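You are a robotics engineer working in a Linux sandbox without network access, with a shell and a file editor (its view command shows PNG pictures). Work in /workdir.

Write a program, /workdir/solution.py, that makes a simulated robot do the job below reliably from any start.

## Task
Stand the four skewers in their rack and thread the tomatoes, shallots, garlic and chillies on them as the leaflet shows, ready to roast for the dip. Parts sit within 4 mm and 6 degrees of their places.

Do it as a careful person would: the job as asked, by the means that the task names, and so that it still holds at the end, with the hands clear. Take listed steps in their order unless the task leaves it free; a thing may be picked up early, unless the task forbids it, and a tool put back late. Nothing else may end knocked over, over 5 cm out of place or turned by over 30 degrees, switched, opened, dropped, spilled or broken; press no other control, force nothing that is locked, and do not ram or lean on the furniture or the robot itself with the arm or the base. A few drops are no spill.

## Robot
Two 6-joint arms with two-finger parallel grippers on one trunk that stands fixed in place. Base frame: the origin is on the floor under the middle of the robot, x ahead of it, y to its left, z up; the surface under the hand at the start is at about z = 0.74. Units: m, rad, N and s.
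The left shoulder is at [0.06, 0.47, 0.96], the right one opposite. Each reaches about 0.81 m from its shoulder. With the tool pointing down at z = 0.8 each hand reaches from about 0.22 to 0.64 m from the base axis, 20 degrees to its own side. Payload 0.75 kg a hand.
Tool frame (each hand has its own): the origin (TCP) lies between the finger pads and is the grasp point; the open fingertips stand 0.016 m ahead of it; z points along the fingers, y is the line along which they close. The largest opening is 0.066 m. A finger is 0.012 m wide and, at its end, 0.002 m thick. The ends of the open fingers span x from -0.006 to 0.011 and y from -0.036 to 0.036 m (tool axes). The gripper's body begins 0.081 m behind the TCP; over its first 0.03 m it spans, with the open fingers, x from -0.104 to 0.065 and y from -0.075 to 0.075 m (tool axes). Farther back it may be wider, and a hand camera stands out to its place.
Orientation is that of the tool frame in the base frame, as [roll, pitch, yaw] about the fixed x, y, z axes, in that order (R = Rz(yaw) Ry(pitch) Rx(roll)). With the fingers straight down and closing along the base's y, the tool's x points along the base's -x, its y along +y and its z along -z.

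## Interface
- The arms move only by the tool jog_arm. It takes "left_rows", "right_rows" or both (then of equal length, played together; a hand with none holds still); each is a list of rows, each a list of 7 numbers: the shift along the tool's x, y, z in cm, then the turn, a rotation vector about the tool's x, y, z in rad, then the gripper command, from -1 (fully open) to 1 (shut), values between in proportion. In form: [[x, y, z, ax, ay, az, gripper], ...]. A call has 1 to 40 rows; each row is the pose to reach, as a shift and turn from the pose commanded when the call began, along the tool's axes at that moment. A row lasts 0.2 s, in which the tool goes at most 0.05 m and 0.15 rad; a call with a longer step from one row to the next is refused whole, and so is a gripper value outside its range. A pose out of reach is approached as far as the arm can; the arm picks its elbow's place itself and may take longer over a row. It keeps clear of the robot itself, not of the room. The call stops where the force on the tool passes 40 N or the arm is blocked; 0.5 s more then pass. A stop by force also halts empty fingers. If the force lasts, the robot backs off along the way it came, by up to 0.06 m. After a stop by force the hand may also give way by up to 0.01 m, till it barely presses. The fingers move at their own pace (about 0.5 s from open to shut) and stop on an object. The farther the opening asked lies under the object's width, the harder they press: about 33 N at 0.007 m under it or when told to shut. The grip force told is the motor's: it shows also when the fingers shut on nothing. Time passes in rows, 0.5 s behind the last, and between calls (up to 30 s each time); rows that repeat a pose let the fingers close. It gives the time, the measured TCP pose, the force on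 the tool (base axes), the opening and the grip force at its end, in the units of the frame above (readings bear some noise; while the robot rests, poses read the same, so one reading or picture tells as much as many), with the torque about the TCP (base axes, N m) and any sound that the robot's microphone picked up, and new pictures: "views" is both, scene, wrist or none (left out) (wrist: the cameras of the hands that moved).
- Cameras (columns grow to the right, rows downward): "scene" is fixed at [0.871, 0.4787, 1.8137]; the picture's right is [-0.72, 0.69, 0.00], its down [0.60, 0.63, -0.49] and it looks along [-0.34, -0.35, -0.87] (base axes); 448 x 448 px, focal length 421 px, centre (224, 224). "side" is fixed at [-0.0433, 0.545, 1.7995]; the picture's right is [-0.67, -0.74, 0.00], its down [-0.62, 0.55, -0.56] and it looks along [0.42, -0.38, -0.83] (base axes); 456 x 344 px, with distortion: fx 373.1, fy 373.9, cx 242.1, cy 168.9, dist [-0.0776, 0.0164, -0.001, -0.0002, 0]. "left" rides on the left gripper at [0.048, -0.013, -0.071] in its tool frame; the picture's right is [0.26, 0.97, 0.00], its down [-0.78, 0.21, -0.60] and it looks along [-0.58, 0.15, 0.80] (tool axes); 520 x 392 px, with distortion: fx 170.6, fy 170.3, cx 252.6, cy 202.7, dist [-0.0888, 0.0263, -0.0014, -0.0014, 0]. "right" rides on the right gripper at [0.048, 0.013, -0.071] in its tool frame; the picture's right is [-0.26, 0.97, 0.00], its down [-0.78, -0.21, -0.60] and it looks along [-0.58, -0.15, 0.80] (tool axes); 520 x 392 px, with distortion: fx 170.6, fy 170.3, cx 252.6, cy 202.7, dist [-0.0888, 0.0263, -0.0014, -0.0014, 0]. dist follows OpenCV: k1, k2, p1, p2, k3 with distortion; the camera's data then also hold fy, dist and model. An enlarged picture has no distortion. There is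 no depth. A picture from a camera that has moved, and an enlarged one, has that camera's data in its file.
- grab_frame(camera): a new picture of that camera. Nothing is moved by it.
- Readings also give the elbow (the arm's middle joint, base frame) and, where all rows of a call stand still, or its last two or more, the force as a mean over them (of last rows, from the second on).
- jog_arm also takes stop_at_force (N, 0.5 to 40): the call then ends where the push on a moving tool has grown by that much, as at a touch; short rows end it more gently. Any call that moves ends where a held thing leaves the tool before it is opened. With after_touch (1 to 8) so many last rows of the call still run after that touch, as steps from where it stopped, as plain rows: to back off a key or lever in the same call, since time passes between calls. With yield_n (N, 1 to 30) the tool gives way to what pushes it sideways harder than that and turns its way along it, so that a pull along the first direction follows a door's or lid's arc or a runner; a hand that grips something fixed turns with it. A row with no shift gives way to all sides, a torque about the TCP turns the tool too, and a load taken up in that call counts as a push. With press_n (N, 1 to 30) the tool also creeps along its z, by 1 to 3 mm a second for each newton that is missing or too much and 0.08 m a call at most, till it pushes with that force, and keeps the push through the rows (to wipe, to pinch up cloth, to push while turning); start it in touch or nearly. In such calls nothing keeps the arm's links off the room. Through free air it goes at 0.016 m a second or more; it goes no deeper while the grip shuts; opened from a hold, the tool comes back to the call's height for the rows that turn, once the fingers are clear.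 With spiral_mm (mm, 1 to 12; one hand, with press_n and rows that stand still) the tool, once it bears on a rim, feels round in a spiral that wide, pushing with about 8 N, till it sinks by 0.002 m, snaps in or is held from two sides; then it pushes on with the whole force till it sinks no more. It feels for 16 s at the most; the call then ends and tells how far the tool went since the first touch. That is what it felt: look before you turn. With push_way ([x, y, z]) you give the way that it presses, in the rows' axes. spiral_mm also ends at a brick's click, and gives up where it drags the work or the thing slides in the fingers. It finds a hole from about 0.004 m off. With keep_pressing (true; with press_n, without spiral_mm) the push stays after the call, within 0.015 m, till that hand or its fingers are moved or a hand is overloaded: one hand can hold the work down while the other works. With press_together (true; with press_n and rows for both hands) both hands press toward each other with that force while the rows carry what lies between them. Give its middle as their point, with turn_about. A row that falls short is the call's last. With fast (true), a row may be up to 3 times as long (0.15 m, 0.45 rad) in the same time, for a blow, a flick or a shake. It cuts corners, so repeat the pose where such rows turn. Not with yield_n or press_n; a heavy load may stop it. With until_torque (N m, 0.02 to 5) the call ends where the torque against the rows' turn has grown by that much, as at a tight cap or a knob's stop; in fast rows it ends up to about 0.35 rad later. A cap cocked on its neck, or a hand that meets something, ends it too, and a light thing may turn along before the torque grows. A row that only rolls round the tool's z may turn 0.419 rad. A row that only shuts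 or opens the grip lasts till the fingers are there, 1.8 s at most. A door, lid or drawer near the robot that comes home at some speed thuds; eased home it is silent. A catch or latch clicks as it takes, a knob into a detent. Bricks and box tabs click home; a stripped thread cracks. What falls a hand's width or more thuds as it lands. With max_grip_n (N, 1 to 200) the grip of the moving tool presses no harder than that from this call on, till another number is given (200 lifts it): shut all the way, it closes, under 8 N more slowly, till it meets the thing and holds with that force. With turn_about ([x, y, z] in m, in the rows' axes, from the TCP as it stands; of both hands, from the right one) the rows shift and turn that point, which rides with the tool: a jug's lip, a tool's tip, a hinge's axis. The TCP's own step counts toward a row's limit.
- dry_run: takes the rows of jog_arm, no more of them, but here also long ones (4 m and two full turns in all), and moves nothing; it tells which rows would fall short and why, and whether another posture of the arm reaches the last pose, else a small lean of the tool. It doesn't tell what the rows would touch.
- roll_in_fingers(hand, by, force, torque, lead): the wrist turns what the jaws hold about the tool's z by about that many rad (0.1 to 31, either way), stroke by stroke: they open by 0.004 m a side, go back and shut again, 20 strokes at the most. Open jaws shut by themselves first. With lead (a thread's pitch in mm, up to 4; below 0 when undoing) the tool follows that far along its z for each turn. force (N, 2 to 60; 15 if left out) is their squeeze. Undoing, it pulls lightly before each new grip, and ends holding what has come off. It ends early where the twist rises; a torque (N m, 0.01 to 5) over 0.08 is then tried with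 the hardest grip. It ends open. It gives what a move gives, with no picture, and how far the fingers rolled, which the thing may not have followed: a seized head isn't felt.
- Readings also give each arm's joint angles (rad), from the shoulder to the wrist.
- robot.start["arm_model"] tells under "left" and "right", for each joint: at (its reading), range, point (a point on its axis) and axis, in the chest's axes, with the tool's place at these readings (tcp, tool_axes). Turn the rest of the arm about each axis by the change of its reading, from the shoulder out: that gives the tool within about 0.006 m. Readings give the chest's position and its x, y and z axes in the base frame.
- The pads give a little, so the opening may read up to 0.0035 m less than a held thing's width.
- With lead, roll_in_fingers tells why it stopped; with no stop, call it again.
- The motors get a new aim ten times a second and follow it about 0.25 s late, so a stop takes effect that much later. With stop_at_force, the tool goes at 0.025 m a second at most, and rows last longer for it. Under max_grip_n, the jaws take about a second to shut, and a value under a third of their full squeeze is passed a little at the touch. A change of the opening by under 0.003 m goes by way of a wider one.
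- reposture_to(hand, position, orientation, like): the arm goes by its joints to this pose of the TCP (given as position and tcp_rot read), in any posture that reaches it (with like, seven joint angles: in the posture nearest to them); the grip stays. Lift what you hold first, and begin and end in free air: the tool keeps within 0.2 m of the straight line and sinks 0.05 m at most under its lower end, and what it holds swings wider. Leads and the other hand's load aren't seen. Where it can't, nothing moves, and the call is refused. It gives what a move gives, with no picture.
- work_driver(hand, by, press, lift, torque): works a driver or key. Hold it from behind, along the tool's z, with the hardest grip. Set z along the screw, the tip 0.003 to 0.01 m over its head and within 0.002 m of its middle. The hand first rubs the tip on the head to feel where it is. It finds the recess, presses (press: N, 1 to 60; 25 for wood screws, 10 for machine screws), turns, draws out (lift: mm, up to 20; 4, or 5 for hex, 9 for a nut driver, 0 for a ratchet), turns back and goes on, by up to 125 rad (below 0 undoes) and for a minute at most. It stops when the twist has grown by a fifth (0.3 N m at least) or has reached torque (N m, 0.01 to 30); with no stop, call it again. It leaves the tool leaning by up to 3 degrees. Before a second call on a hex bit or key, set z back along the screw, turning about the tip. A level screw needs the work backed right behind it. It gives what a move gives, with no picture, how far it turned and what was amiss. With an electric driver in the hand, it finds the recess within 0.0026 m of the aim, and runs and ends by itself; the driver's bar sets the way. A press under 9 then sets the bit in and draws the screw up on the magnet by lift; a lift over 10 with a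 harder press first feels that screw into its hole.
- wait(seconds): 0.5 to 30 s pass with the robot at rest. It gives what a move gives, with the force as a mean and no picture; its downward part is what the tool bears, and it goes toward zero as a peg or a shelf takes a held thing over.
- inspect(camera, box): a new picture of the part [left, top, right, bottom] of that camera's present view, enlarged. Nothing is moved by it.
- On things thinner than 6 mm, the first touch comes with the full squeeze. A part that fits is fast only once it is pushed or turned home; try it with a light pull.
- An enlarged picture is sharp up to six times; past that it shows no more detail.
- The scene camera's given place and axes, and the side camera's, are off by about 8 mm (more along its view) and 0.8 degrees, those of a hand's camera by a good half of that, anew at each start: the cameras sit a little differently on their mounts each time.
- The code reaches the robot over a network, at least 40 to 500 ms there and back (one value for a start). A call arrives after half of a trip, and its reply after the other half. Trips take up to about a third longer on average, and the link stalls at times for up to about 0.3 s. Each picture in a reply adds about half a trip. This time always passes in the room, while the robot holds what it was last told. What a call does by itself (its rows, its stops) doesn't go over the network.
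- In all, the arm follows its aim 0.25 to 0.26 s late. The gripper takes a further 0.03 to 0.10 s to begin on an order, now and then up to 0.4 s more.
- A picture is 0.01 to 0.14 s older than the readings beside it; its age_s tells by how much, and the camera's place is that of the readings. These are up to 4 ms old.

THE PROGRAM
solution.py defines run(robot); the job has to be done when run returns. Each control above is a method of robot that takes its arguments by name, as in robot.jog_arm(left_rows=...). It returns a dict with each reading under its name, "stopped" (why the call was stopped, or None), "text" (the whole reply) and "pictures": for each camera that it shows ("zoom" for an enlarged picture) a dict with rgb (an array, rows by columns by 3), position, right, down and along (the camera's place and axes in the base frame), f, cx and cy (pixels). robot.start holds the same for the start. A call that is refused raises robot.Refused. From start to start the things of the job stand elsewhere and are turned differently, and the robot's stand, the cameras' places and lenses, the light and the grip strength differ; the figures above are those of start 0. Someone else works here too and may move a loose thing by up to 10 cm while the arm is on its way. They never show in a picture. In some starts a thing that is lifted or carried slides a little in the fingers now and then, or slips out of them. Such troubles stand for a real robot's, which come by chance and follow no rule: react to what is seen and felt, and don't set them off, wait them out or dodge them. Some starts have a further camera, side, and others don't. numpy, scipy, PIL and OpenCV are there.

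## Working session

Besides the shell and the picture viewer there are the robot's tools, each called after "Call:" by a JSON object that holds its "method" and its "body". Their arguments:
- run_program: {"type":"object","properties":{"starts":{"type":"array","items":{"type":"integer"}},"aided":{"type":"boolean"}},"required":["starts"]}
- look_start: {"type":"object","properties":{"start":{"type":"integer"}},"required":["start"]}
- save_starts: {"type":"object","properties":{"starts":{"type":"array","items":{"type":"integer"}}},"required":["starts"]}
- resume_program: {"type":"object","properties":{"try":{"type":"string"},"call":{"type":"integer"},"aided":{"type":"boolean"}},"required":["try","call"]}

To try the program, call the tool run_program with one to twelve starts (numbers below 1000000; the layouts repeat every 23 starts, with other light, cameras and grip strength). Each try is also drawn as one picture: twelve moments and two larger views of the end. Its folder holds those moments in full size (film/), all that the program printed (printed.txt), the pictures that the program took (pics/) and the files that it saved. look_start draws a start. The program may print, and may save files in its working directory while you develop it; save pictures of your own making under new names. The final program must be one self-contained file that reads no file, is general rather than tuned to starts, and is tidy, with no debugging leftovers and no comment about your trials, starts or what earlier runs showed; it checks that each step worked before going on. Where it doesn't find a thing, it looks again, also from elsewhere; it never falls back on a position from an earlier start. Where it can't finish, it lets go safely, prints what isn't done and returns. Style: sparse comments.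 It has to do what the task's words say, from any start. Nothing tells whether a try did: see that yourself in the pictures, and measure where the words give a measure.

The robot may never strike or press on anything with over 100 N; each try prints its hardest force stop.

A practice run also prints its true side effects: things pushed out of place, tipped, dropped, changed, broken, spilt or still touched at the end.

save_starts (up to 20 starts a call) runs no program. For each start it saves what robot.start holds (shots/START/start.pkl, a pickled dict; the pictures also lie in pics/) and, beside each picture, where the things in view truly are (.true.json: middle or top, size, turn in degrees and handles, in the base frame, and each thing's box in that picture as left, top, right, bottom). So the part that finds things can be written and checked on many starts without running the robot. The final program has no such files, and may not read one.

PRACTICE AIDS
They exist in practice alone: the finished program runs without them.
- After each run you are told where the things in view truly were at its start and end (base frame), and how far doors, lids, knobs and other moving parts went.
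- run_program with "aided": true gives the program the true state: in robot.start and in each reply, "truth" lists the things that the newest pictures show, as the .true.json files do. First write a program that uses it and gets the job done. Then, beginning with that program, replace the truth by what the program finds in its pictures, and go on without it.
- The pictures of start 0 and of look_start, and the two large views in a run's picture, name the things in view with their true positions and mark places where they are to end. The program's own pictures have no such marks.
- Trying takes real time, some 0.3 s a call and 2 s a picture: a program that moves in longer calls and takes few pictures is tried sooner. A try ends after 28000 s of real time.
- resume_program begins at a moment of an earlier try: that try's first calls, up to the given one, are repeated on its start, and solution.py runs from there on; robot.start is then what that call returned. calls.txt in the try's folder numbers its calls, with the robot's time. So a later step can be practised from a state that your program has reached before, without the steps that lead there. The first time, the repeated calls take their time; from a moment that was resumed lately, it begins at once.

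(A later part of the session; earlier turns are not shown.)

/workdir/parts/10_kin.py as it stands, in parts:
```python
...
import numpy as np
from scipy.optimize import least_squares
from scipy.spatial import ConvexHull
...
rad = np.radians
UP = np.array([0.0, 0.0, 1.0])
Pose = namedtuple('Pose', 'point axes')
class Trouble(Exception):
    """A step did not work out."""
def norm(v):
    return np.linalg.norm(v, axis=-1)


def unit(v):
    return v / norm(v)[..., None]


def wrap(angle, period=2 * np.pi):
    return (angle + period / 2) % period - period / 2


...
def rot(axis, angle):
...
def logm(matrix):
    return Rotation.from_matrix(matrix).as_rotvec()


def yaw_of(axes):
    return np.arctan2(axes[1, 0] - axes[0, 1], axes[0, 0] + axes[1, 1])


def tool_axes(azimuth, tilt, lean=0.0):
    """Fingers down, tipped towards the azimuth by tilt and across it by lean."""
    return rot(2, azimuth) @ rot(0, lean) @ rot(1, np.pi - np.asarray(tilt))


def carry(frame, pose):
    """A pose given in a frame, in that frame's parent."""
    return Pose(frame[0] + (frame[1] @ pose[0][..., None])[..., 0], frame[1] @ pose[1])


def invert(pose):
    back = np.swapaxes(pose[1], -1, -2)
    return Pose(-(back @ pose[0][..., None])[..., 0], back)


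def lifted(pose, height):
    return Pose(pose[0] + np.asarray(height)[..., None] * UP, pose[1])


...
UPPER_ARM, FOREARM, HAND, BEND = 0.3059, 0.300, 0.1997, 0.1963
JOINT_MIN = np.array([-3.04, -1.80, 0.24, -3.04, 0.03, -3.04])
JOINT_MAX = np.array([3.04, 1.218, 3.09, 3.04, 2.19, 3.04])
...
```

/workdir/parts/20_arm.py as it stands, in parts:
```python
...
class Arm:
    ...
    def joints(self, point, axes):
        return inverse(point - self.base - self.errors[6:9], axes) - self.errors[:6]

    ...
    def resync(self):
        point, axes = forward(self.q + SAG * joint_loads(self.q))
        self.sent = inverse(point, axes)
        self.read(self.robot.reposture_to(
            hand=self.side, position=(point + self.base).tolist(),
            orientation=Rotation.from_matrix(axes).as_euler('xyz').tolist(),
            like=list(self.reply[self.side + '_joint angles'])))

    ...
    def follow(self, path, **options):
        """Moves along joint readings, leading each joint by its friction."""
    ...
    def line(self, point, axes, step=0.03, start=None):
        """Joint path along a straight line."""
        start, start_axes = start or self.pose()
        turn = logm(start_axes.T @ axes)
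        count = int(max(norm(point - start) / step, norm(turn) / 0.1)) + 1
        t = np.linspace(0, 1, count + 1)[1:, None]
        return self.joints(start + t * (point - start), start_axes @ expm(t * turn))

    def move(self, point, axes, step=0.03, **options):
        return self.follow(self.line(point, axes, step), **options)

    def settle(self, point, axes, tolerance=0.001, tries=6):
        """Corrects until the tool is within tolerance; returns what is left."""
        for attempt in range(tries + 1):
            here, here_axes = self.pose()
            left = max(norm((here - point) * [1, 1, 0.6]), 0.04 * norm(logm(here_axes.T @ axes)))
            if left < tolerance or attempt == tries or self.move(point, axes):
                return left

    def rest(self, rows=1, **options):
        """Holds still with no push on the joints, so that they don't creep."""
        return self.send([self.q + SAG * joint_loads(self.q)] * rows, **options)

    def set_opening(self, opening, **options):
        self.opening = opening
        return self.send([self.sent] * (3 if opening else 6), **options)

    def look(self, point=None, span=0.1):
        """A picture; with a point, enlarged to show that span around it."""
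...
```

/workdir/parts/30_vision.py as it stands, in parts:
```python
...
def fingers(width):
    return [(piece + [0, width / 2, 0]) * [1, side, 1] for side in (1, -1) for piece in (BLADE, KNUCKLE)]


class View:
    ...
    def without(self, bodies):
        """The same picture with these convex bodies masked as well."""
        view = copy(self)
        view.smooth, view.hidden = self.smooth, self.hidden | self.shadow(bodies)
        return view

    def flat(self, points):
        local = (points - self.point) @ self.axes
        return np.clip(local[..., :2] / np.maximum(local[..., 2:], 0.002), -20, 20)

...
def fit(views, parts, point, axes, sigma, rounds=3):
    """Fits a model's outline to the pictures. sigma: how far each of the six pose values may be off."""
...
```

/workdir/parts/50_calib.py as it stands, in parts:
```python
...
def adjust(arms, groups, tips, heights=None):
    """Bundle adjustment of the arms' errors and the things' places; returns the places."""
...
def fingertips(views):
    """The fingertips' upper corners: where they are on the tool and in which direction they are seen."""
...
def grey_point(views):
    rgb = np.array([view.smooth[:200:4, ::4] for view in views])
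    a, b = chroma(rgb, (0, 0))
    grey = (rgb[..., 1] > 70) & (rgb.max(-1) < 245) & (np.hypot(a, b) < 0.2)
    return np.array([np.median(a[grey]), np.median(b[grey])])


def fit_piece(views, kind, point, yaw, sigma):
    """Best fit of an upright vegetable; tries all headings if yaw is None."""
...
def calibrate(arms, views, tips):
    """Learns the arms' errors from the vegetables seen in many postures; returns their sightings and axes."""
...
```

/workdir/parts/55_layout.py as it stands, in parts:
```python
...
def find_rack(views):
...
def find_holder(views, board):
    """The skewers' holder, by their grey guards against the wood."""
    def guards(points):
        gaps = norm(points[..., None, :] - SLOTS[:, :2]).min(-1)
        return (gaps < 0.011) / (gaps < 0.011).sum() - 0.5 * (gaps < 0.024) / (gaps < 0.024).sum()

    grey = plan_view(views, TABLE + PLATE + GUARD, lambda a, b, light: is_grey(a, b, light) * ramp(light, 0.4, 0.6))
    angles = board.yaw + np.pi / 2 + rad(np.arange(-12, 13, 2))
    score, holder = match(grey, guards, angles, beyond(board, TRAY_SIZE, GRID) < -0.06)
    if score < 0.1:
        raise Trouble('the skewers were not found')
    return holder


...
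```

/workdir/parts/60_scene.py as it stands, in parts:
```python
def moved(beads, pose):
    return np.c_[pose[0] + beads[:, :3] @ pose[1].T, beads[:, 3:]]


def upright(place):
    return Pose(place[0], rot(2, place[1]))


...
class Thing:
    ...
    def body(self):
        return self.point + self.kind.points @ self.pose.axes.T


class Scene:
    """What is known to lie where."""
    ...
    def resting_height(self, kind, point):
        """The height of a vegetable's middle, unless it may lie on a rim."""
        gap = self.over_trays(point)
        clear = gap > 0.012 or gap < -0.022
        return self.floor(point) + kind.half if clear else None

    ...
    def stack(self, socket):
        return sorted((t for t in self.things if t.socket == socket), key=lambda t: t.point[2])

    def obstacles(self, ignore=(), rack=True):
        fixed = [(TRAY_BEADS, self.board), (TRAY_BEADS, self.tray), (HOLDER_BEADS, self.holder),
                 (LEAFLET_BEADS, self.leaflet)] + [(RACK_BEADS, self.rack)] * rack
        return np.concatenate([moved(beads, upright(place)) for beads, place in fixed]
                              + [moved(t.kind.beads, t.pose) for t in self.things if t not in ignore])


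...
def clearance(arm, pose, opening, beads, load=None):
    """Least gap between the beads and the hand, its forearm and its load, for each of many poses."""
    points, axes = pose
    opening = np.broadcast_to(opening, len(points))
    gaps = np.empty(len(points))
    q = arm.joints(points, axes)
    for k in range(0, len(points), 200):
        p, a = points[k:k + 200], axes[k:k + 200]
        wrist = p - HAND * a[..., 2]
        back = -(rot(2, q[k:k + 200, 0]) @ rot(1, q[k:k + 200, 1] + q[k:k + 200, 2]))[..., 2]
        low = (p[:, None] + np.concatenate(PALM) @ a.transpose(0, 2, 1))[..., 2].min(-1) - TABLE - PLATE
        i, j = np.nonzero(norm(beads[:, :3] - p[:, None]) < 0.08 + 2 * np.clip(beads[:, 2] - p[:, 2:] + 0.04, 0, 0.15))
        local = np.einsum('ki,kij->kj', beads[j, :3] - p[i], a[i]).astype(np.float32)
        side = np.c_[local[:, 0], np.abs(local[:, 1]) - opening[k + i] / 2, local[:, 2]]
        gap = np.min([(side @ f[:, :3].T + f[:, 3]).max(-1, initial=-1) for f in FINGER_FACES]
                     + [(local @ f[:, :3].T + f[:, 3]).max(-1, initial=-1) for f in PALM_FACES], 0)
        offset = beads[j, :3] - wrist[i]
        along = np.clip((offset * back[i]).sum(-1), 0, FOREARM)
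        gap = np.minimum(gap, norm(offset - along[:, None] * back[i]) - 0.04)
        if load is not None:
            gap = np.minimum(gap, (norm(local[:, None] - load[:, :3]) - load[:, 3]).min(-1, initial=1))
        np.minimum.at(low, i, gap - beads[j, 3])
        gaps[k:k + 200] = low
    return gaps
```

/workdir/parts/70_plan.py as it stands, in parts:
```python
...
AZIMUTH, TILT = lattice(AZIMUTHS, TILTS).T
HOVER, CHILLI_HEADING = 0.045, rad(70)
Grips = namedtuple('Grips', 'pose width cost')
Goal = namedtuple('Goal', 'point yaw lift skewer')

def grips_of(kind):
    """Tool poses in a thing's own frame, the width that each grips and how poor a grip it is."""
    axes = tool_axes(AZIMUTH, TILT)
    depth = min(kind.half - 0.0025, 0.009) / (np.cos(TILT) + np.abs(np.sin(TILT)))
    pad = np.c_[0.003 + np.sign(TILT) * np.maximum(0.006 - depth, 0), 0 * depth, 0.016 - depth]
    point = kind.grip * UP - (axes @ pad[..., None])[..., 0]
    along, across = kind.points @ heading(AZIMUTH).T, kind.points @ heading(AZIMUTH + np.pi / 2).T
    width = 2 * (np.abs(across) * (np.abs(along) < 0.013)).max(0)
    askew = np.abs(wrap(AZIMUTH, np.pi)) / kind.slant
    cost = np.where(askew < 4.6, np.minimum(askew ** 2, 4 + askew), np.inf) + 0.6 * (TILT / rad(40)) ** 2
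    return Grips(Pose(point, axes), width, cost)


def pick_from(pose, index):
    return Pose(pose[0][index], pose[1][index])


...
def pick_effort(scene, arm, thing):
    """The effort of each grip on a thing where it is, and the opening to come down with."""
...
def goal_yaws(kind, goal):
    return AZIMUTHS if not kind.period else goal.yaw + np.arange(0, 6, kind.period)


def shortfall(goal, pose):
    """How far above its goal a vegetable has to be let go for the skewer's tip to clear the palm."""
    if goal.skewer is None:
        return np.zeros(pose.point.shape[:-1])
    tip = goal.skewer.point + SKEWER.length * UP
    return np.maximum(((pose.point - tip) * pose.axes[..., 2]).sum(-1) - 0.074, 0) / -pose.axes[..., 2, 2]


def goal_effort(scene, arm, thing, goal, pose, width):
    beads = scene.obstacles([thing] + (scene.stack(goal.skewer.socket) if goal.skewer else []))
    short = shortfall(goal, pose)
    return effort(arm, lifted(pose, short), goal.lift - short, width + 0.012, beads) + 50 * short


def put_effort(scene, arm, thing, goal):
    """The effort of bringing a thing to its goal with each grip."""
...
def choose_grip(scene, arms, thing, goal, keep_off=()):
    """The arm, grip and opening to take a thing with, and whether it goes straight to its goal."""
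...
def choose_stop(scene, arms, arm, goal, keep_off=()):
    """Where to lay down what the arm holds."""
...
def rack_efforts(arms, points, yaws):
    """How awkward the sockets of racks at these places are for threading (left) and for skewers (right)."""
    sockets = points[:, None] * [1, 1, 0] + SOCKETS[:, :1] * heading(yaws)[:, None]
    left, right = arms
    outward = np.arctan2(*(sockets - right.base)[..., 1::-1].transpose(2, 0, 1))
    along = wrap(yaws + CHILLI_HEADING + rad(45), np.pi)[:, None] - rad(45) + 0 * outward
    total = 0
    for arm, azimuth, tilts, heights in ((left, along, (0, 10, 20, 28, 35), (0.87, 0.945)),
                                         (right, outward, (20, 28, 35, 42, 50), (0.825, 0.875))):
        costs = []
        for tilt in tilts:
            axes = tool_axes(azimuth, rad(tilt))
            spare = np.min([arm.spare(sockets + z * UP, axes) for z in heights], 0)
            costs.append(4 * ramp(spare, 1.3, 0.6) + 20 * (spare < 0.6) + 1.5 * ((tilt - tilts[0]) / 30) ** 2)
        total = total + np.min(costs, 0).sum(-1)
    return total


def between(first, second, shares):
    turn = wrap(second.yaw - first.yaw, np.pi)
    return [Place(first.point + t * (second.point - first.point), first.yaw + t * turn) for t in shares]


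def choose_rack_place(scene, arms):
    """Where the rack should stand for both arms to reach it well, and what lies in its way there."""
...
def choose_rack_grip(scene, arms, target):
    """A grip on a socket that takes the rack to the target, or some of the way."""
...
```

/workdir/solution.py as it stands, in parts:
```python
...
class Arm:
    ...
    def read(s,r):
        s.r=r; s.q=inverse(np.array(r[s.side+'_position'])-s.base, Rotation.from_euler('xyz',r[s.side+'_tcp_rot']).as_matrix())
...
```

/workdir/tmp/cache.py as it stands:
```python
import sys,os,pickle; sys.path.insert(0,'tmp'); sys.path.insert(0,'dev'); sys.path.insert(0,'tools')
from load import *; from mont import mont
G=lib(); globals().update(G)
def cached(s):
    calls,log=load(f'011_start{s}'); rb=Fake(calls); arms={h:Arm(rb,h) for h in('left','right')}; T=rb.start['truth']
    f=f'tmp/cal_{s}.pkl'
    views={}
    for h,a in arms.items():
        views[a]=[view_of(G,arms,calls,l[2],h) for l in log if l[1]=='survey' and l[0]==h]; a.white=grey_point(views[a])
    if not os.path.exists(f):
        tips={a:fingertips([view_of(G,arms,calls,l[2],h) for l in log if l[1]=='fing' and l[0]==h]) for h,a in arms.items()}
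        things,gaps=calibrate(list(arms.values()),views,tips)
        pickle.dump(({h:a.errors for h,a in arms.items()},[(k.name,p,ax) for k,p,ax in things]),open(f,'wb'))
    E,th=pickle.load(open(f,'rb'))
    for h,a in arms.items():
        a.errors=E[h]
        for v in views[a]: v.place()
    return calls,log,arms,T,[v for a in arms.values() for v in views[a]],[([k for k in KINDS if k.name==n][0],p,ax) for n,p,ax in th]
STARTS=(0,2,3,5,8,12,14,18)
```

```bash
cd /workdir && sed -i 's/TABLE + PLATE + GUARD, lambda/TABLE + PLATE + SKEWER.guard, lambda/' parts/55_layout.py; time python tmp/t10.py 2>&1 | tail -40
```

```text
0 rack [0.52 0.07] 1 -> [0.42 0.07] 22 c 6.0 eff 1.8 [] 0.1s drag l -0.03 0 
    r42:1 r28:1 r10:0 r0:0 | t l28:1 l42:1 l42:1 l28:1 | s l10:0 l0:0 l0:1 l10:2 | g l10:2 l0:0 l35:5> l0:0 l10:0 | c r0:5> l10:0 r35:8 r20:1 r20:5> r0:0 8s
2 rack [0.42 0.03] 167 -> [0.43 0.04] 202 c 5.6 eff 1.7 [] 0.1s drag l -0.03 0 
    r42:1 r20:1 r10:0 r0:0 | t l28:1 l42:1 l42:1 l28:1 | s l20:1 l10:1 l0:1 l0:0 | g l-12:1 l20:9 l0:2 l0:0 | c r50:4 r35:1 r-12:0 r0:0 2s
3 rack [0.51 0.03] 90 -> [0.4  0.02] 41 c 5.5 eff 0.5 [] 0.2s drag l 0.03 10 
    r35:1 r-12:0 r10:0 r0:0 | t l28:1 l35:1 l35:1 l28:1 | s l0:0 l0:0 l35:2 l35:1 | g l0:0 l0:0 l10:4> l0:0 l35:5> r0:0 | c l0:0 r35:1 r0:4 r-12:2 5s
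5 rack [0.56 0.02] 9 -> [0.48 0.02] 23 c 11.1 eff 5.6 ['chilli'] 0.1s clr l 0 4.4 drag l -0.03 20 
    r50:1 r28:1 r10:0 r0:0 | t l28:1 l42:1 l42:1 l42:1 | s l28:1 l20:1 l20:2 l35:1 | g l35:1 l20:1 l20:4 l10:1 | c l28:2 r42:1 r20:1 r0:0 3s
8 rack [0.48 0.15] 90 -> [0.4  0.13] 132 c 10.6 eff 1.6 ['garlic', 'shallot', 'chilli'] 0.1s clr l 0 4.4 clr l 0 4.4 clr l 0 4.4 drag l -0.03 0 
    l42:1 r35:1 r28:1 r28:1 | t l28:1 l42:1 l42:1 l-12:1 | s l-12:1 l0:0 l0:0 l10:1 | g l10:1 l0:0 l0:0 l35:6> l10:1 | c r50:5 l0:0 l10:8 r35:1 11s
12 rack [0.53 0.05] 89 -> [0.43 0.01] 54 c 7.9 eff 1.8 ['chilli'] 0.2s clr l 35 4.9 drag l 0.03 10 
    r35:1 r20:1 r10:0 r0:0 | t l28:1 l42:1 l42:1 l28:1 | s l0:1 l-12:1 l10:1 l20:1 | g l-12:1 l10:1 l10:1 l35:5> r-12:0 | c l0:0 r-12:5> l10:0 r10:1 l42:13 6s
14 rack [0.47 0.  ] 91 -> [0.45 0.01] 84 c 6.6 eff 3.2 [] 0.2s drag l 0.04 0 
    r35:1 r20:1 r10:0 r0:0 | t l28:1 l42:1 l42:1 l50:1 | s l0:0 l10:1 l35:6> r-12:1 l50:7> r0:0 | g l10:0 l-12:7 l20:1 l35:1 | c l42:2 r42:4 r20:2 r0:0 6s
18 rack [0.5  0.15] 91 -> [0.42 0.13] 126 c 10.1 eff 2.6 ['shallot', 'chilli'] 0.1s clr l 0 4.4 clr l 0 4.4 drag l -0.03 0 
    l35:1 r35:1 r28:1 r20:1 | t l28:1 l0:1 l42:1 l-12:1 | s l0:0 l0:0 l0:0 l10:1 | g l-12:1 l0:0 l35:5> l0:0 l35:6 | c l0:0 r42:5 r42:1 r10:5> l-12:0 10s
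real	1m35.554s
user	1m56.342s
sys	0m0.681s
```

```bash
cd /workdir && python - <<'EOF'
s=open('parts/60_scene.py').read()
s=s.replace("< 0.08 + 2 * np.clip","< 0.11 + 2 * np.clip")
open('parts/60_scene.py','w').write(s)
s=open('parts/30_vision.py').read()
s=s.replace('''    def flat(self''','''    def in_tool(self):
        """The same picture with its place given in the tool frame."""
        view = self.without([])
        view.point, view.axes = self.arm.eye()
        return view

    def flat(self''')
open('parts/30_vision.py','w').write(s)
s=open('parts/70_plan.py').read()
s=s.replace("wrap(yaws + CHILLI_HEADING + rad(45), np.pi)[:, None] - rad(45) + 0 * outward","tip_heading(yaws)[:, None] + 0 * outward")
s=s.replace('''def grips_of(kind):''','''def tip_heading(rack_yaw):
    """Where the tips point in the leaflet: away from the cook, at 70 degrees to the rack."""
    return wrap(rack_yaw + rad(70 + 45), np.pi) - rad(45)


def grips_of(kind):''').replace("HOVER, CHILLI_HEADING = 0.045, rad(70)","HOVER = 0.045")
s+='''

def raised(arm, pose, height):
    """The pose taken up to that height, and drawn in as far as the arm's reach asks."""
    point = pose.point + max(height - pose.point[2], 0) * UP
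    inward = unit((arm.base - point + HAND * pose.axes[:, 2]) * [1, 1, 0])
    points = point + np.arange(0, 0.15, 0.005)[:, None] * inward
    spare = np.minimum(arm.spare(points, pose.axes), min(arm.spare(*pose), 1) - 1e-6)
    return Pose(points[spare.argmax()], pose.axes)


def route(scene, arm, goal, opening):
    """A clear joint path: up, across and down."""
    start = arm.pose()
    beads = scene.obstacles([arm.load])
    load = moved(arm.load.kind.beads, arm.hold) if arm.load else None
    best = -np.inf, None
    for height in (0, 0.85, 0.9, 0.95, 0.99, 1.03, 1.08):
        first, second = raised(arm, start, height), raised(arm, goal, height)
        a, b = arm.joints(*first), arm.joints(*second)
        across = np.linspace(a, b, int(max(np.abs(b - a) / [0.06, 0.06, 0.06, 0.12, 0.12, 0.12])) + 2)
        path = np.clip(np.r_[arm.line(*first), across, arm.line(*goal, start=second)], JOINT_MIN, JOINT_MAX)
        poses = arm.pose(np.r_[[arm.q], path])
        gaps = clearance(arm, poses, opening, beads, load)
        wanted = np.min([gaps[k] + 0.25 * norm(poses.point - poses.point[k]) for k in (0, -1)], 0)
        dip = poses.point[:, 2].min() - min(start.point[2], goal.point[2], 0.85) + 0.005
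        margin = min((gaps - np.minimum(wanted, 0.025)).min() + 0.002, dip)
        if margin > best[0]:
            best = margin, path
        if margin > 0:
            break
    return best[1]
'''
open('parts/70_plan.py','w').write(s)
EOF
cat > parts/80_job.py <<'EOF'


# x, y, z, azimuth, tilt, lean
SURVEY = {
    'left': [(0.33, 0.42, 1.05, 0, 5, 0), (0.42, 0.55, 0.98, 25, 15, 15), (0.56, 0.47, 0.97, -20, 5, -15),
             (0.58, 0.30, 0.99, 20, 0, 0), (0.46, 0.30, 0.90, -75, 20, 0), (0.36, 0.28, 0.92, 40, 25, -10),
             (0.30, 0.16, 1.0, -10, -5, 20), (0.40, 0.06, 1.0, -60, 0, 0), (0.55, 0.12, 1.02, -25, 25, -15),
             (0.47, 0.17, 0.97, 70, 0, -15), (0.30, 0.03, 1.05, -100, 15, 0), (0.36, 0.2, 1.1, -30, 10, 0)],
    'right': [(0.33, -0.42, 1.05, 0, 5, 0), (0.42, -0.55, 1.0, 30, 15, -15), (0.56, -0.42, 1.02, 20, 5, 15),
              (0.56, -0.25, 1.03, 70, 10, 0), (0.36, -0.28, 1.0, -10, 15, 15), (0.30, -0.16, 1.0, 10, -5, -20),
              (0.40, -0.06, 1.0, 70, 0, 0), (0.52, -0.05, 1.02, 45, 30, 15), (0.33, 0.04, 0.97, 100, 20, 0),
              (0.42, 0.10, 1.0, 60, 35, -10), (0.28, 0.0, 0.93, 20, 15, 20), (0.36, -0.1, 1.1, 40, 15, 0)]}


def survey_pose(x, y, z, *angles):
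    return Pose(np.array([x, y, z]), tool_axes(*rad(angles)))


def parking(arm):
    return Pose(np.array([0.25, arm.base[1], 1.08]), tool_axes(0.0, 0.0))


def difference(first, second):
    return norm(first[0] - second[0]), norm(logm(first[1].T @ second[1]))


class Job:
    def __init__(self, robot):
        self.arms = [Arm(robot, side) for side in ('left', 'right')]
        self.scene = self.active = None

    # Moving about

    def travel(self, arm, pose, opening=None):
        if self.active not in (None, arm):
            self.park(self.active)
        self.active = arm
        if opening is not None:
            arm.opening = min(opening, WIDEST)
        if self.scene:
            path = route(self.scene, arm, pose, max(arm.opening, arm.width))
        else:
            path = np.linspace(arm.q, arm.joints(*pose), 4)[1:]
        stopped = arm.follow(path)
        if stopped:
            raise Trouble('the %s arm met something: %s' % (arm.side, stopped))

    def park(self, arm):
        self.travel(arm, parking(arm))
        self.active = None

    # Looking

    def survey(self):
        for arm in self.arms:
            arm.resync()
        self.park(self.arms[1])
        views, tips = {}, {}
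        for arm in self.arms:
            views[arm], close = [], []
            for k, pose in enumerate(SURVEY[arm.side]):
                self.travel(arm, survey_pose(*pose))
                views[arm].append(arm.look())
                if k % 3 == 0:
                    close.append(arm.look(carry(arm.pose(), (FINGERTIP, np.eye(3))).point, 0.08))
            arm.white, tips[arm] = grey_point(views[arm]), fingertips(close)
        groups, axes = calibrate(self.arms, views, tips)
        places = adjust(self.arms, groups, tips)
        scene = Scene(sum(views.values(), []))
        kinds = [group[0].kind for group in groups]
        heights = [scene.resting_height(kind, place) for kind, place in zip(kinds, places)]
        places = adjust(self.arms, groups, tips, heights)
        scene.things += [Thing(kind, place, rot(2, yaw_of(a))) for kind, place, a in zip(kinds, places, axes)]
        self.scene = scene
        note('survey', [kinds.count(k) for k in KINDS], [len(t) for t in tips.values()])  # dev
        LOG.append(('cal', [a.errors.copy() for a in self.arms], [(t.kind.name, t.pose) for t in scene.things], scene.rack))  # dev

    def spot_rack(self, view):
        """Measures the rack where it was; whatever stands on it goes with it."""
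        scene = self.scene
        old = upright(scene.rack)
        view = view.without([t.body() for t in scene.things if t.socket is not None or t is view.arm.load])
        result = fit([view], [RACK_PLATE], *old, [0.005, 0.005, 0.0005, 0.002, 0.002, 0.05])
        if result.score > 0.6:
            result = fit([view], [RACK_PLATE] + RACK_RINGS, *result[:2], [0.001, 0.001, 0.0005, 0.002, 0.002, 0.005], 2)
        trace('rack', result, old)  # dev
        if result.score < 0.55 or result.count < 30:
            return False
        self.shift_rack(Place(result.point * [1, 1, 0] + TABLE * UP, yaw_of(result.axes)))
        return True

    def shift_rack(self, place):
        scene = self.scene
        place = between(scene.rack, place, [1])[0]
        motion = carry(upright(place), invert(upright(scene.rack)))
        for thing in scene.things:
            if thing.socket is not None:
                thing.pose = carry(motion, thing.pose)
        scene.rack = place

    def spot(self, arm, thing, sigma=0.003):
        """Measures a loose thing from close by."""
        kind = thing.kind
        if kind is SKEWER:
            view = arm.look(thing.point + 0.07 * UP, 0.16)
            result = fit([view], kind.parts, *thing.pose, [sigma, sigma, 0.0007, 0.015, 0.015, 1e-4])
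        else:
            view = arm.look(thing.point, 2 * kind.reach + 0.035)
            height = self.scene.resting_height(kind, thing.point)
            point = thing.point * [1, 1, 0] + height * UP if height else thing.point
            loose = [0.0005, 0.01, 0.01] if height else [0.002, 0.1, 0.1]
            result = fit_piece([view], kind, point, None, [sigma, sigma, *loose, 1e-4])
            result = fit([view], kind.parts, *result[:2], [0.001, 0.001, *loose, 0.1 if kind.period else 1e-4], 2)
        trace('spot ' + kind.name, result, thing.pose)  # dev
        if result.score < 0.6 or result.count < 25:
            return False
        thing.pose = Pose(*result[:2])
        return True

    def spot_load(self, arm, view=None):
        """Measures how the load sits in the fingers."""
        kind = arm.load.kind
        middle = carry(arm.pose(), arm.hold).point
        view = (view or (arm.look() if kind is SKEWER else arm.look(middle, 2 * kind.reach + 0.03))).in_tool()
        sigma = [0.004, 0.001, 0.004, 0.015, 0.05, 0.015] if kind is SKEWER else [0.0012, 0.0007, 0.0012, 0.04, 0.06, 0.04]
        result = fit([view], kind.parts, *arm.hold, sigma)
        trace('load ' + kind.name, result, arm.hold)  # dev
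        if result.score < 0.55 or result.count < 15:
            return False
        arm.hold = Pose(*result[:2])
        return True

    def spot_skewer(self, arm, skewer):
        """Measures the bare part of a skewer that stands in the rack."""
        view = arm.look(skewer.point + 0.115 * UP, 0.13)
        bodies = [t.body() for t in self.scene.stack(skewer.socket)[1:]]
        if arm.load:
            bodies.append(moved(arm.load.kind.points, carry(arm.pose(), arm.hold)))
        result = fit([view.without(bodies)], SKEWER.parts[1:], *skewer.pose, [0.001, 0.001, 0.0005, 0.015, 0.015, 1e-4])
        trace('skewer', result, skewer.pose)  # dev
        if result.score < 0.55 or result.count < 10:
            return False
        skewer.pose = Pose(*result[:2])
        return True

    # Handling

    def take(self, arm, thing, index, opening):
        kind, planned = thing.kind, thing.pose
        grips = grips_of(kind)
        above = lifted(carry(upright((thing.point, yaw_of(planned.axes))), pick_from(grips.pose, index)), HOVER)
        self.travel(arm, above, opening + 0.02)
        if not self.spot(arm, thing):
            raise Trouble('lost a ' + kind.name)
        turn = wrap(yaw_of(thing.pose.axes) - yaw_of(planned.axes), kind.period or 1e-9)
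        if norm(thing.point - planned.point) > 0.006 or abs(turn) > rad(12):
            return False
        thing.pose = Pose(thing.point, thing.pose.axes @ rot(2, yaw_of(planned.axes) + turn - yaw_of(thing.pose.axes)))
        pose = carry(upright((thing.point, yaw_of(thing.pose.axes))), pick_from(grips.pose, index))
        arm.opening = min(opening, WIDEST)
        arm.settle(*lifted(pose, kind.half + 0.015), 0.0015, 3)
        arm.move(*pose, step=0.01)
        left = arm.settle(*pose, 0.001, 3)
        arm.set_opening(0, max_grip_n=kind.squeeze)
        hold = carry(invert(arm.pose()), thing.pose)
        note('  shut', left * 1000, arm.width * 1000, grips.width[index] * 1000, hold.point * 1000)  # dev
        arm.load, arm.hold = thing, Pose(hold.point * [1, 0, 1], hold.axes)
        thing.socket = None
        arm.move(*lifted(arm.pose(), HOVER), step=0.012)
        if not self.spot_load(arm):
            raise Trouble('no hold of a ' + kind.name)
        return True

    def release(self, arm, lift):
        thing = arm.load
        thing.pose = carry(arm.pose(), arm.hold)
        arm.rest()
        arm.set_opening(min(arm.width + 0.014, WIDEST))
        arm.load = arm.hold = None
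        arm.move(*lifted(arm.pose(), lift), step=0.015)

    def tool_for(self, arm, point, yaw):
        return carry(upright((point, yaw)), invert(arm.hold))

    def easiest_yaw(self, arm, goal):
        yaws = goal_yaws(arm.load.kind, goal)
        costs = goal_effort(self.scene, arm, arm.load, goal, self.tool_for(arm, goal.point, yaws), arm.width)
        return yaws[costs.argmin()], costs.min()

    def lay_down(self, arm, goal):
        thing = arm.load
        self.travel(arm, lifted(self.tool_for(arm, goal.point, goal.yaw), HOVER))
        self.spot_load(arm)
        pose = self.tool_for(arm, goal.point, goal.yaw)
        arm.move(*lifted(pose, 0.001), step=0.01)
        arm.settle(*pose, 0.0015, 2)
        self.release(arm, HOVER)
        self.spot(arm, thing)

    def socket_goal(self, socket):
        return Goal(self.scene.sockets()[socket], 0.0, HOVER, None)

    def stand_skewer(self, arm, socket):
        skewer = arm.load
        yaw, cost = self.easiest_yaw(arm, self.socket_goal(socket))
        self.travel(arm, lifted(self.tool_for(arm, self.socket_goal(socket).point, yaw), HOVER))
        view = arm.look()
        self.spot_rack(view)
        self.spot_load(arm, view)
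        pose = self.tool_for(arm, self.socket_goal(socket).point, yaw)
        left = arm.settle(*lifted(pose, SOCKET_TOP - SEAT + 0.006))
        arm.look(self.socket_goal(socket).point + 0.035 * UP, 0.08)  # dev
        arm.move(*pose, step=0.006)
        note('  stood', cost, left * 1000, (arm.pose().point - pose.point) * 1000)  # dev
        self.release(arm, HOVER)
        skewer.socket, skewer.pose = socket, Pose(self.socket_goal(socket).point, np.eye(3))
        self.spot_skewer(arm, skewer)

    def skewer_goal(self, kind, socket):
        skewer, *pieces = self.scene.stack(socket)
        below = SKEWER.guard + sum(2 * piece.kind.half for piece in pieces)
        point = skewer.point + (below + kind.half) * skewer.pose.axes[:, 2]
        return Goal(point, tip_heading(self.scene.rack.yaw), SKEWER.length + 0.014 - below, skewer)

    def thread(self, arm, socket):
        piece, kind = arm.load, arm.load.kind
        goal = self.skewer_goal(kind, socket)
        skewer = goal.skewer
        yaw, cost = self.easiest_yaw(arm, goal)
        self.travel(arm, lifted(self.tool_for(arm, goal.point, yaw), goal.lift))
        self.spot_rack(arm.look())
        self.spot_load(arm)
        self.spot_skewer(arm, skewer)
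        goal = self.skewer_goal(kind, socket)
        if kind.period:
            yaw += wrap(goal.yaw - yaw, kind.period)
        tip = skewer.point + SKEWER.length * skewer.pose.axes[:, 2]
        left = arm.settle(*self.tool_for(arm, tip + (kind.half + 0.005) * UP, yaw))
        arm.look(tip, 0.07)  # dev
        entered = self.tool_for(arm, tip - 0.004 * UP, yaw)
        arm.move(*entered, step=0.005)
        note('  entered', cost, left * 1000, (arm.pose().point - entered.point) * 1000)  # dev
        self.spot_load(arm)
        pose = self.tool_for(arm, goal.point, yaw)
        short = shortfall(goal, pose)
        pose = lifted(pose, short + 0.001)
        arm.move(*pose, step=0.008)
        note('  down', short * 1000, (arm.pose().point - pose.point) * 1000, np.degrees(logm(arm.pose().axes @ pose.axes.T)))  # dev
        self.release(arm, max(goal.lift - short, 0.03))
        piece.socket, piece.pose = socket, upright((goal.point, yaw))
        view = arm.look(piece.point, 2 * kind.reach + 0.035)
        result = fit([view], kind.parts, *piece.pose, [0.0012, 0.0012, 0.003, 0.03, 0.03, 0.1 if kind.period else 1e-4])
        trace('on ' + kind.name, result, piece.pose)  # dev

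    def draw_rack(self, target):
        scene = self.scene
        arm, grip, place = choose_rack_grip(scene, self.arms, target)
        self.travel(arm, lifted(carry(upright(scene.rack), grip), HOVER + 0.02), 0.05)
        self.spot_rack(arm.look())
        pose = carry(upright(scene.rack), grip)
        arm.settle(*lifted(pose, 0.03), 0.002, 2)
        arm.move(*pose, step=0.01)
        arm.settle(*pose, 0.002, 2)
        arm.set_opening(0, max_grip_n=200)
        note('  rack grip', arm.side, grip.point, arm.width * 1000)  # dev
        turn = wrap(place.yaw - scene.rack.yaw, np.pi)
        count = int(norm(place.point - scene.rack.point) / 0.008 + abs(turn) / 0.05) + 2
        way = [carry(upright(p), grip) for p in between(scene.rack, place, np.linspace(0, 1, count)[1:])]
        arm.follow(np.array([arm.joints(*p) for p in way]))
        note('  drawn', (arm.pose().point - way[-1].point) * 1000, np.degrees(logm(arm.pose().axes @ way[-1].axes.T)))  # dev
        reached = carry(arm.pose(), invert(grip))
        self.shift_rack(Place(reached.point * [1, 1, 0] + TABLE * UP, yaw_of(reached.axes)))
        arm.rest()
        arm.set_opening(0.05)
        arm.move(*raised(arm, arm.pose(), 0.9))
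        arm.set_opening(WIDEST)
        if not self.spot_rack(arm.look()):
            views = [arm.look()]
            self.shift_rack(find_rack(views))
        note('  rack now', scene.rack.point, np.degrees(scene.rack.yaw), place.point, np.degrees(place.yaw))  # dev

    # The job

    def bring(self, thing, goal, finish, keep_off=()):
        for attempt in range(6):
            arm, index, opening, direct, cost = choose_grip(self.scene, self.arms, thing, goal and goal(), keep_off)
            note(thing.kind.name, thing.point, arm.side, np.degrees([AZIMUTH[index], TILT[index]]), direct, cost, arm.reply['clock'])  # dev
            if not self.take(arm, thing, index, opening):
                continue
            if direct:
                return finish(arm)
            self.lay_down(arm, choose_stop(self.scene, self.arms, arm, goal and goal(), keep_off))
            if not goal:
                return None
        raise Trouble('a %s could not be brought to its place' % thing.kind.name)

    def place_rack(self):
        for attempt in range(8):
            cost, target, blocking = choose_rack_place(self.scene, self.arms)
            note('rack', cost, self.scene.rack.point, np.degrees(self.scene.rack.yaw), target.point, np.degrees(target.yaw), len(blocking))  # dev
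            if target is self.scene.rack:
                return
            if blocking:
                self.bring(blocking[0], None, None, between(self.scene.rack, target, np.linspace(0, 1, 8)))
            else:
                self.draw_rack(target)

    def next_pair(self, kind):
        """The loose thing and the free socket to do next."""
        scene = self.scene
        level = ([SKEWER, *KINDS]).index(kind)
        sockets = [k for k in range(len(SOCKETS)) if len(scene.stack(k)) == level]
        things = [t for t in scene.things if t.kind is kind and t.socket is None]
        if not sockets:
            return None
        if not things:
            raise Trouble('a %s is missing' % kind.name)
        if kind is SKEWER:
            sockets = [max(sockets, key=lambda k: norm(scene.sockets()[k] - self.arms[1].base))]
        goals = [self.socket_goal(k) if kind is SKEWER else self.skewer_goal(kind, k) for k in sockets]
        picks = np.array([[pick_effort(scene, arm, t)[0] for arm in self.arms] for t in things])
        puts = np.array([[put_effort(scene, arm, things[0], goal) for arm in self.arms] for goal in goals])
        costs = np.minimum((picks[:, None] + puts).min((2, 3)), np.minimum(picks.min((1, 2)), 99)[:, None] + 6)
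        rows, columns = linear_sum_assignment(costs)
        best = costs[rows, columns].argmin()
        return things[rows[best]], sockets[columns[best]]

    def run(self):
        self.survey()
        self.place_rack()
        for kind in (SKEWER, *KINDS):
            while pair := self.next_pair(kind):
                thing, socket = pair
                if kind is SKEWER:
                    self.bring(thing, lambda: self.socket_goal(socket), lambda arm: self.stand_skewer(arm, socket))
                else:
                    self.bring(thing, lambda: self.skewer_goal(kind, socket), lambda arm: self.thread(arm, socket))
        self.park(self.active)


def run(robot):
    Job(robot).run()
EOF
sed -i 's/from scipy.optimize import least_squares/from scipy.optimize import least_squares, linear_sum_assignment/' parts/10_kin.py
cat > dev/rec.py <<'EOF'


# ---- dev only ----
import pickle as _pk, traceback as _tb
LOG = []
TEXT = []
def _fmt(x):
    if isinstance(x, (float, np.floating)): return '%.3g' % x if abs(x) < 1 else '%.1f' % x
    if isinstance(x, np.ndarray): return '[' + ' '.join(_fmt(float(v)) if np.abs(x).max() < 1 else '%.1f' % v for v in x.ravel()) + ']'
    return str(x)
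def note(*a):
    TEXT.append('%d ' % (len(_REC[0].calls) - 1) + ' '.join(_fmt(x) for x in a))
def trace(tag, result, before):
    note('    ~' + tag, '%.2f/%d' % (result.score, result.count), np.round((result.point - before[0]) * 1000, 1) + 0.0, np.round(np.degrees(logm(result.axes @ before[1].T)), 1) + 0.0)
    LOG.append((tag, len(_REC[0].calls) - 1, tuple(result), tuple(before)))
def _strip(r):
    if not isinstance(r, dict): return r
    o = dict(r)
    if o.get('pictures'): o['pictures'] = {k: {a: b for a, b in v.items() if a != 'rgb'} for k, v in o['pictures'].items()}
    return o
class _Rec:
    def __init__(s, robot):
        s._r = robot; s.start = robot.start; s.Refused = robot.Refused; s.calls = [('start', {}, _strip(robot.start))]
    def __getattr__(s, name):
        f = getattr(s._r, name)
        def g(**kw):
            try: r = f(**kw)
            except s.Refused as e:
                s.calls.append((name, kw, 'refused: %s' % e)); raise
            s.calls.append((name, kw, _strip(r))); return r
        return g
def _plain(x):
    if isinstance(x, (tuple, list)): return [_plain(v) for v in x]
    return x
_run = run
_REC = [None]
def run(robot):
    rec = _REC[0] = _Rec(robot)
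    try: _run(rec)
    except Exception:
        TEXT.append(_tb.format_exc()); print(_tb.format_exc()[-300:])
    finally:
        if not getattr(robot, 'replay', None) is True:
            _pk.dump((rec.calls, _plain(LOG)), open('rec.pkl', 'wb')); open('log.txt', 'w').write('\n'.join(TEXT) + '\n')
EOF
cat > dev/build.sh <<'EOF'
#!/bin/bash
cd /workdir
if [ "$1" = final ]; then cat parts/*.py | grep -v '# dev$' > solution.py; else cat parts/*.py dev/rec.py > solution.py; fi
python -c "import solution" && wc -l solution.py
EOF
chmod +x dev/build.sh; dev/build.sh
```

```text
1592 solution.py
```

Call:
{"method": "run_program", "body": {"starts": [0,3,14], "aided": true}}

```text
start 0: the program ran to its end; ended at 209 s after 121 calls; force stops 0; side effects: sk skewer1 is still touched; picture: runs/012_start0/film.png
truly, at the start (base frame, m): skewer rack middle [0.518, 0.068, 0.756], turned 1.0 degrees; skewer middle [0.528, -0.174, 0.826], turned -93.0 degrees; skewer middle [0.526, -0.234, 0.826], turned -93.0 degrees; skewer middle [0.523, -0.294, 0.826], turned -93.0 degrees; skewer middle [0.52, -0.354, 0.826], turned -93.0 degrees; small tomato middle [0.356, 0.547, 0.756], turned 93.0 degrees; small tomato middle [0.615, 0.573, 0.756], turned -161.0 degrees; small tomato middle [0.583, 0.329, 0.761], turned 130.0 degrees; small tomato middle [0.472, 0.278, 0.761], turned -63.0 degrees; shallot middle [0.32, 0.465, 0.758], turned -168.0 degrees; shallot middle [0.337, 0.128, 0.753], turned 10.0 degrees; shallot middle [0.461, 0.433, 0.758], turned 179.0 degrees; shallot middle [0.308, 0.185, 0.753], turned -10.0 degrees; garlic clove middle [0.317, -0.044, 0.748], turned -136.0 degrees; garlic clove middle [0.669, 0.266, 0.748], turned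 -86.0 degrees; garlic clove middle [0.676, 0.403, 0.748], turned -43.0 degrees
truly, at the end (base frame, m): skewer rack middle [0.425, 0.073, 0.756], turned 19.0 degrees; skewer middle [0.528, -0.174, 0.826], turned -93.0 degrees; skewer middle [0.526, -0.233, 0.873], turned -99.0 degrees; skewer middle [0.458, 0.084, 0.829], turned -77.0 degrees; skewer middle [0.524, 0.107, 0.829], turned -62.0 degrees; small tomato middle [0.356, 0.547, 0.756], turned 93.0 degrees; small tomato middle [0.615, 0.573, 0.756], turned -161.0 degrees; small tomato middle [0.583, 0.329, 0.761], turned 130.0 degrees; small tomato middle [0.472, 0.278, 0.761], turned -63.0 degrees; shallot middle [0.32, 0.465, 0.758], turned -168.0 degrees; shallot middle [0.337, 0.128, 0.753], turned 10.0 degrees; shallot middle [0.461, 0.433, 0.758], turned 179.0 degrees; shallot middle [0.308, 0.185, 0.753], turned -10.0 degrees; garlic clove middle [0.317, -0.044, 0.748], turned -136.0 degrees; garlic clove middle [0.669, 0.266, 0.748], turned -86.0 degrees; garlic clove middle [0.676, 0.403, 0.748], turned -43.0 degrees
^^^^^^^^^^^^^^^^^^^^^^^^^^^^^^
  File "solution.py", line 1494, in bring
    if not self.take(arm, thing, index, opening):
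           ~~~~~~~~~^^^^^^^^^^^^^^^^^^^^^^^^^^^^
  File "solution.py", line 1377, in take
    raise Trouble('no hold of a ' + kind.name)
<run_path>.Trouble: no hold of a skewer

start 3: the program ran to its end; ended at 138 s after 78 calls; force stops 0; side effects: none; picture: runs/012_start3/film.png
truly, at the start (base frame, m): skewer rack middle [0.507, 0.032, 0.756], turned -90.0 degrees; skewer middle [0.519, -0.221, 0.826], turned -93.0 degrees; skewer middle [0.516, -0.281, 0.826], turned -93.0 degrees; skewer middle [0.513, -0.341, 0.826], turned -93.0 degrees; skewer middle [0.51, -0.401, 0.826], turned -93.0 degrees; small tomato middle [0.587, 0.385, 0.761], turned -38.0 degrees; small tomato middle [0.335, 0.344, 0.761], turned 33.0 degrees; small tomato middle [0.55, 0.262, 0.762], turned 116.0 degrees; small tomato middle [0.52, 0.52, 0.758], turned 45.0 degrees; shallot middle [0.429, 0.182, 0.753], turned -94.0 degrees; shallot middle [0.364, 0.185, 0.753], turned 5.0 degrees; shallot middle [0.721, 0.298, 0.753], turned 121.0 degrees; shallot middle [0.613, 0.068, 0.753], turned 122.0 degrees; garlic clove middle [0.332, 0.417, 0.753], turned 147.0 degrees; garlic clove middle [0.659, 0.455, 0.748], turned 177.0 degrees; garlic clove middle [0.416, 0.562, 0.748], turned 82.0 degrees
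truly, at the end (base frame, m): skewer rack middle [0.438, 0.024, 0.756], turned -88.0 degrees; skewer middle [0.519, -0.221, 0.826], turned -93.0 degrees; skewer middle [0.516, -0.281, 0.826], turned -93.0 degrees; skewer middle [0.513, -0.341, 0.826], turned -93.0 degrees; skewer middle [0.51, -0.401, 0.826], turned -93.0 degrees; small tomato middle [0.587, 0.385, 0.761], turned -38.0 degrees; small tomato middle [0.335, 0.344, 0.761], turned 33.0 degrees; small tomato middle [0.55, 0.262, 0.762], turned 116.0 degrees; small tomato middle [0.52, 0.52, 0.758], turned 45.0 degrees; shallot middle [0.411, 0.19, 0.753], turned -122.0 degrees; shallot middle [0.364, 0.185, 0.753], turned 5.0 degrees; shallot middle [0.721, 0.298, 0.753], turned 121.0 degrees; shallot middle [0.613, 0.068, 0.753], turned 122.0 degrees; garlic clove middle [0.332, 0.417, 0.753], turned 147.0 degrees; garlic clove middle [0.659, 0.455, 0.748], turned 177.0 degrees; garlic clove middle [0.416, 0.562, 0.748], turned 82.0 degrees
^^^^^^^^^^^^^^^^^^^^^^^^^^^^^^^^^^^^^^^^^
  File "solution.py", line 1494, in bring
    if not self.take(arm, thing, index, opening):
           ~~~~~~~~~^^^^^^^^^^^^^^^^^^^^^^^^^^^^
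  File "solution.py", line 1360, in take
    raise Trouble('lost a ' + kind.name)
<run_path>.Trouble: lost a shallot

start 14: the program ran to its end; ended at 242 s after 130 calls; force stops 0; side effects: sk skewer2 is still touched; picture: runs/012_start14/film.png
truly, at the start (base frame, m): skewer rack middle [0.462, -0.003, 0.756], turned -89.0 degrees; skewer middle [0.521, -0.247, 0.826], turned -89.0 degrees; skewer middle [0.523, -0.307, 0.826], turned -89.0 degrees; skewer middle [0.524, -0.367, 0.826], turned -89.0 degrees; skewer middle [0.525, -0.427, 0.826], turned -89.0 degrees; small tomato middle [0.378, 0.538, 0.756], turned -26.0 degrees; small tomato middle [0.73, 0.364, 0.756], turned -137.0 degrees; small tomato middle [0.34, 0.381, 0.761], turned 3.0 degrees; small tomato middle [0.41, 0.213, 0.761], turned 23.0 degrees; shallot middle [0.563, 0.504, 0.753], turned 91.0 degrees; shallot middle [0.347, 0.299, 0.758], turned 95.0 degrees; shallot middle [0.631, 0.027, 0.753], turned 80.0 degrees; shallot middle [0.564, 0.004, 0.753], turned 149.0 degrees; garlic clove middle [0.362, 0.116, 0.748], turned 175.0 degrees; garlic clove middle [0.491, 0.509, 0.748], turned 140.0 degrees; garlic clove middle [0.483, 0.172, 0.748], turned -5.0 degrees
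truly, at the end (base frame, m): skewer rack middle [0.445, 0.01, 0.756], turned -97.0 degrees; skewer middle [0.52, -0.247, 0.826], turned -89.0 degrees; skewer middle [0.522, -0.307, 0.826], turned -89.0 degrees; skewer middle [0.524, -0.368, 0.87], turned -82.0 degrees; skewer middle [0.458, 0.114, 0.829], turned -75.0 degrees; small tomato middle [0.378, 0.538, 0.756], turned -26.0 degrees; small tomato middle [0.73, 0.364, 0.756], turned -137.0 degrees; small tomato middle [0.34, 0.381, 0.761], turned 3.0 degrees; small tomato middle [0.41, 0.213, 0.761], turned 23.0 degrees; shallot middle [0.563, 0.504, 0.753], turned 91.0 degrees; shallot middle [0.347, 0.299, 0.758], turned 95.0 degrees; shallot middle [0.631, 0.027, 0.753], turned 80.0 degrees; shallot middle [0.564, 0.004, 0.753], turned 149.0 degrees; garlic clove middle [0.362, 0.116, 0.748], turned 175.0 degrees; garlic clove middle [0.491, 0.509, 0.748], turned 140.0 degrees; garlic clove middle [0.483, 0.172, 0.748], turned -5.0 degrees
^^^^^^^^^^^^^^^^^^^^^^^^^^^^^^
  File "solution.py", line 1494, in bring
    if not self.take(arm, thing, index, opening):
           ~~~~~~~~~^^^^^^^^^^^^^^^^^^^^^^^^^^^^
  File "solution.py", line 1377, in take
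    raise Trouble('no hold of a ' + kind.name)
<run_path>.Trouble: no hold of a skewer
```

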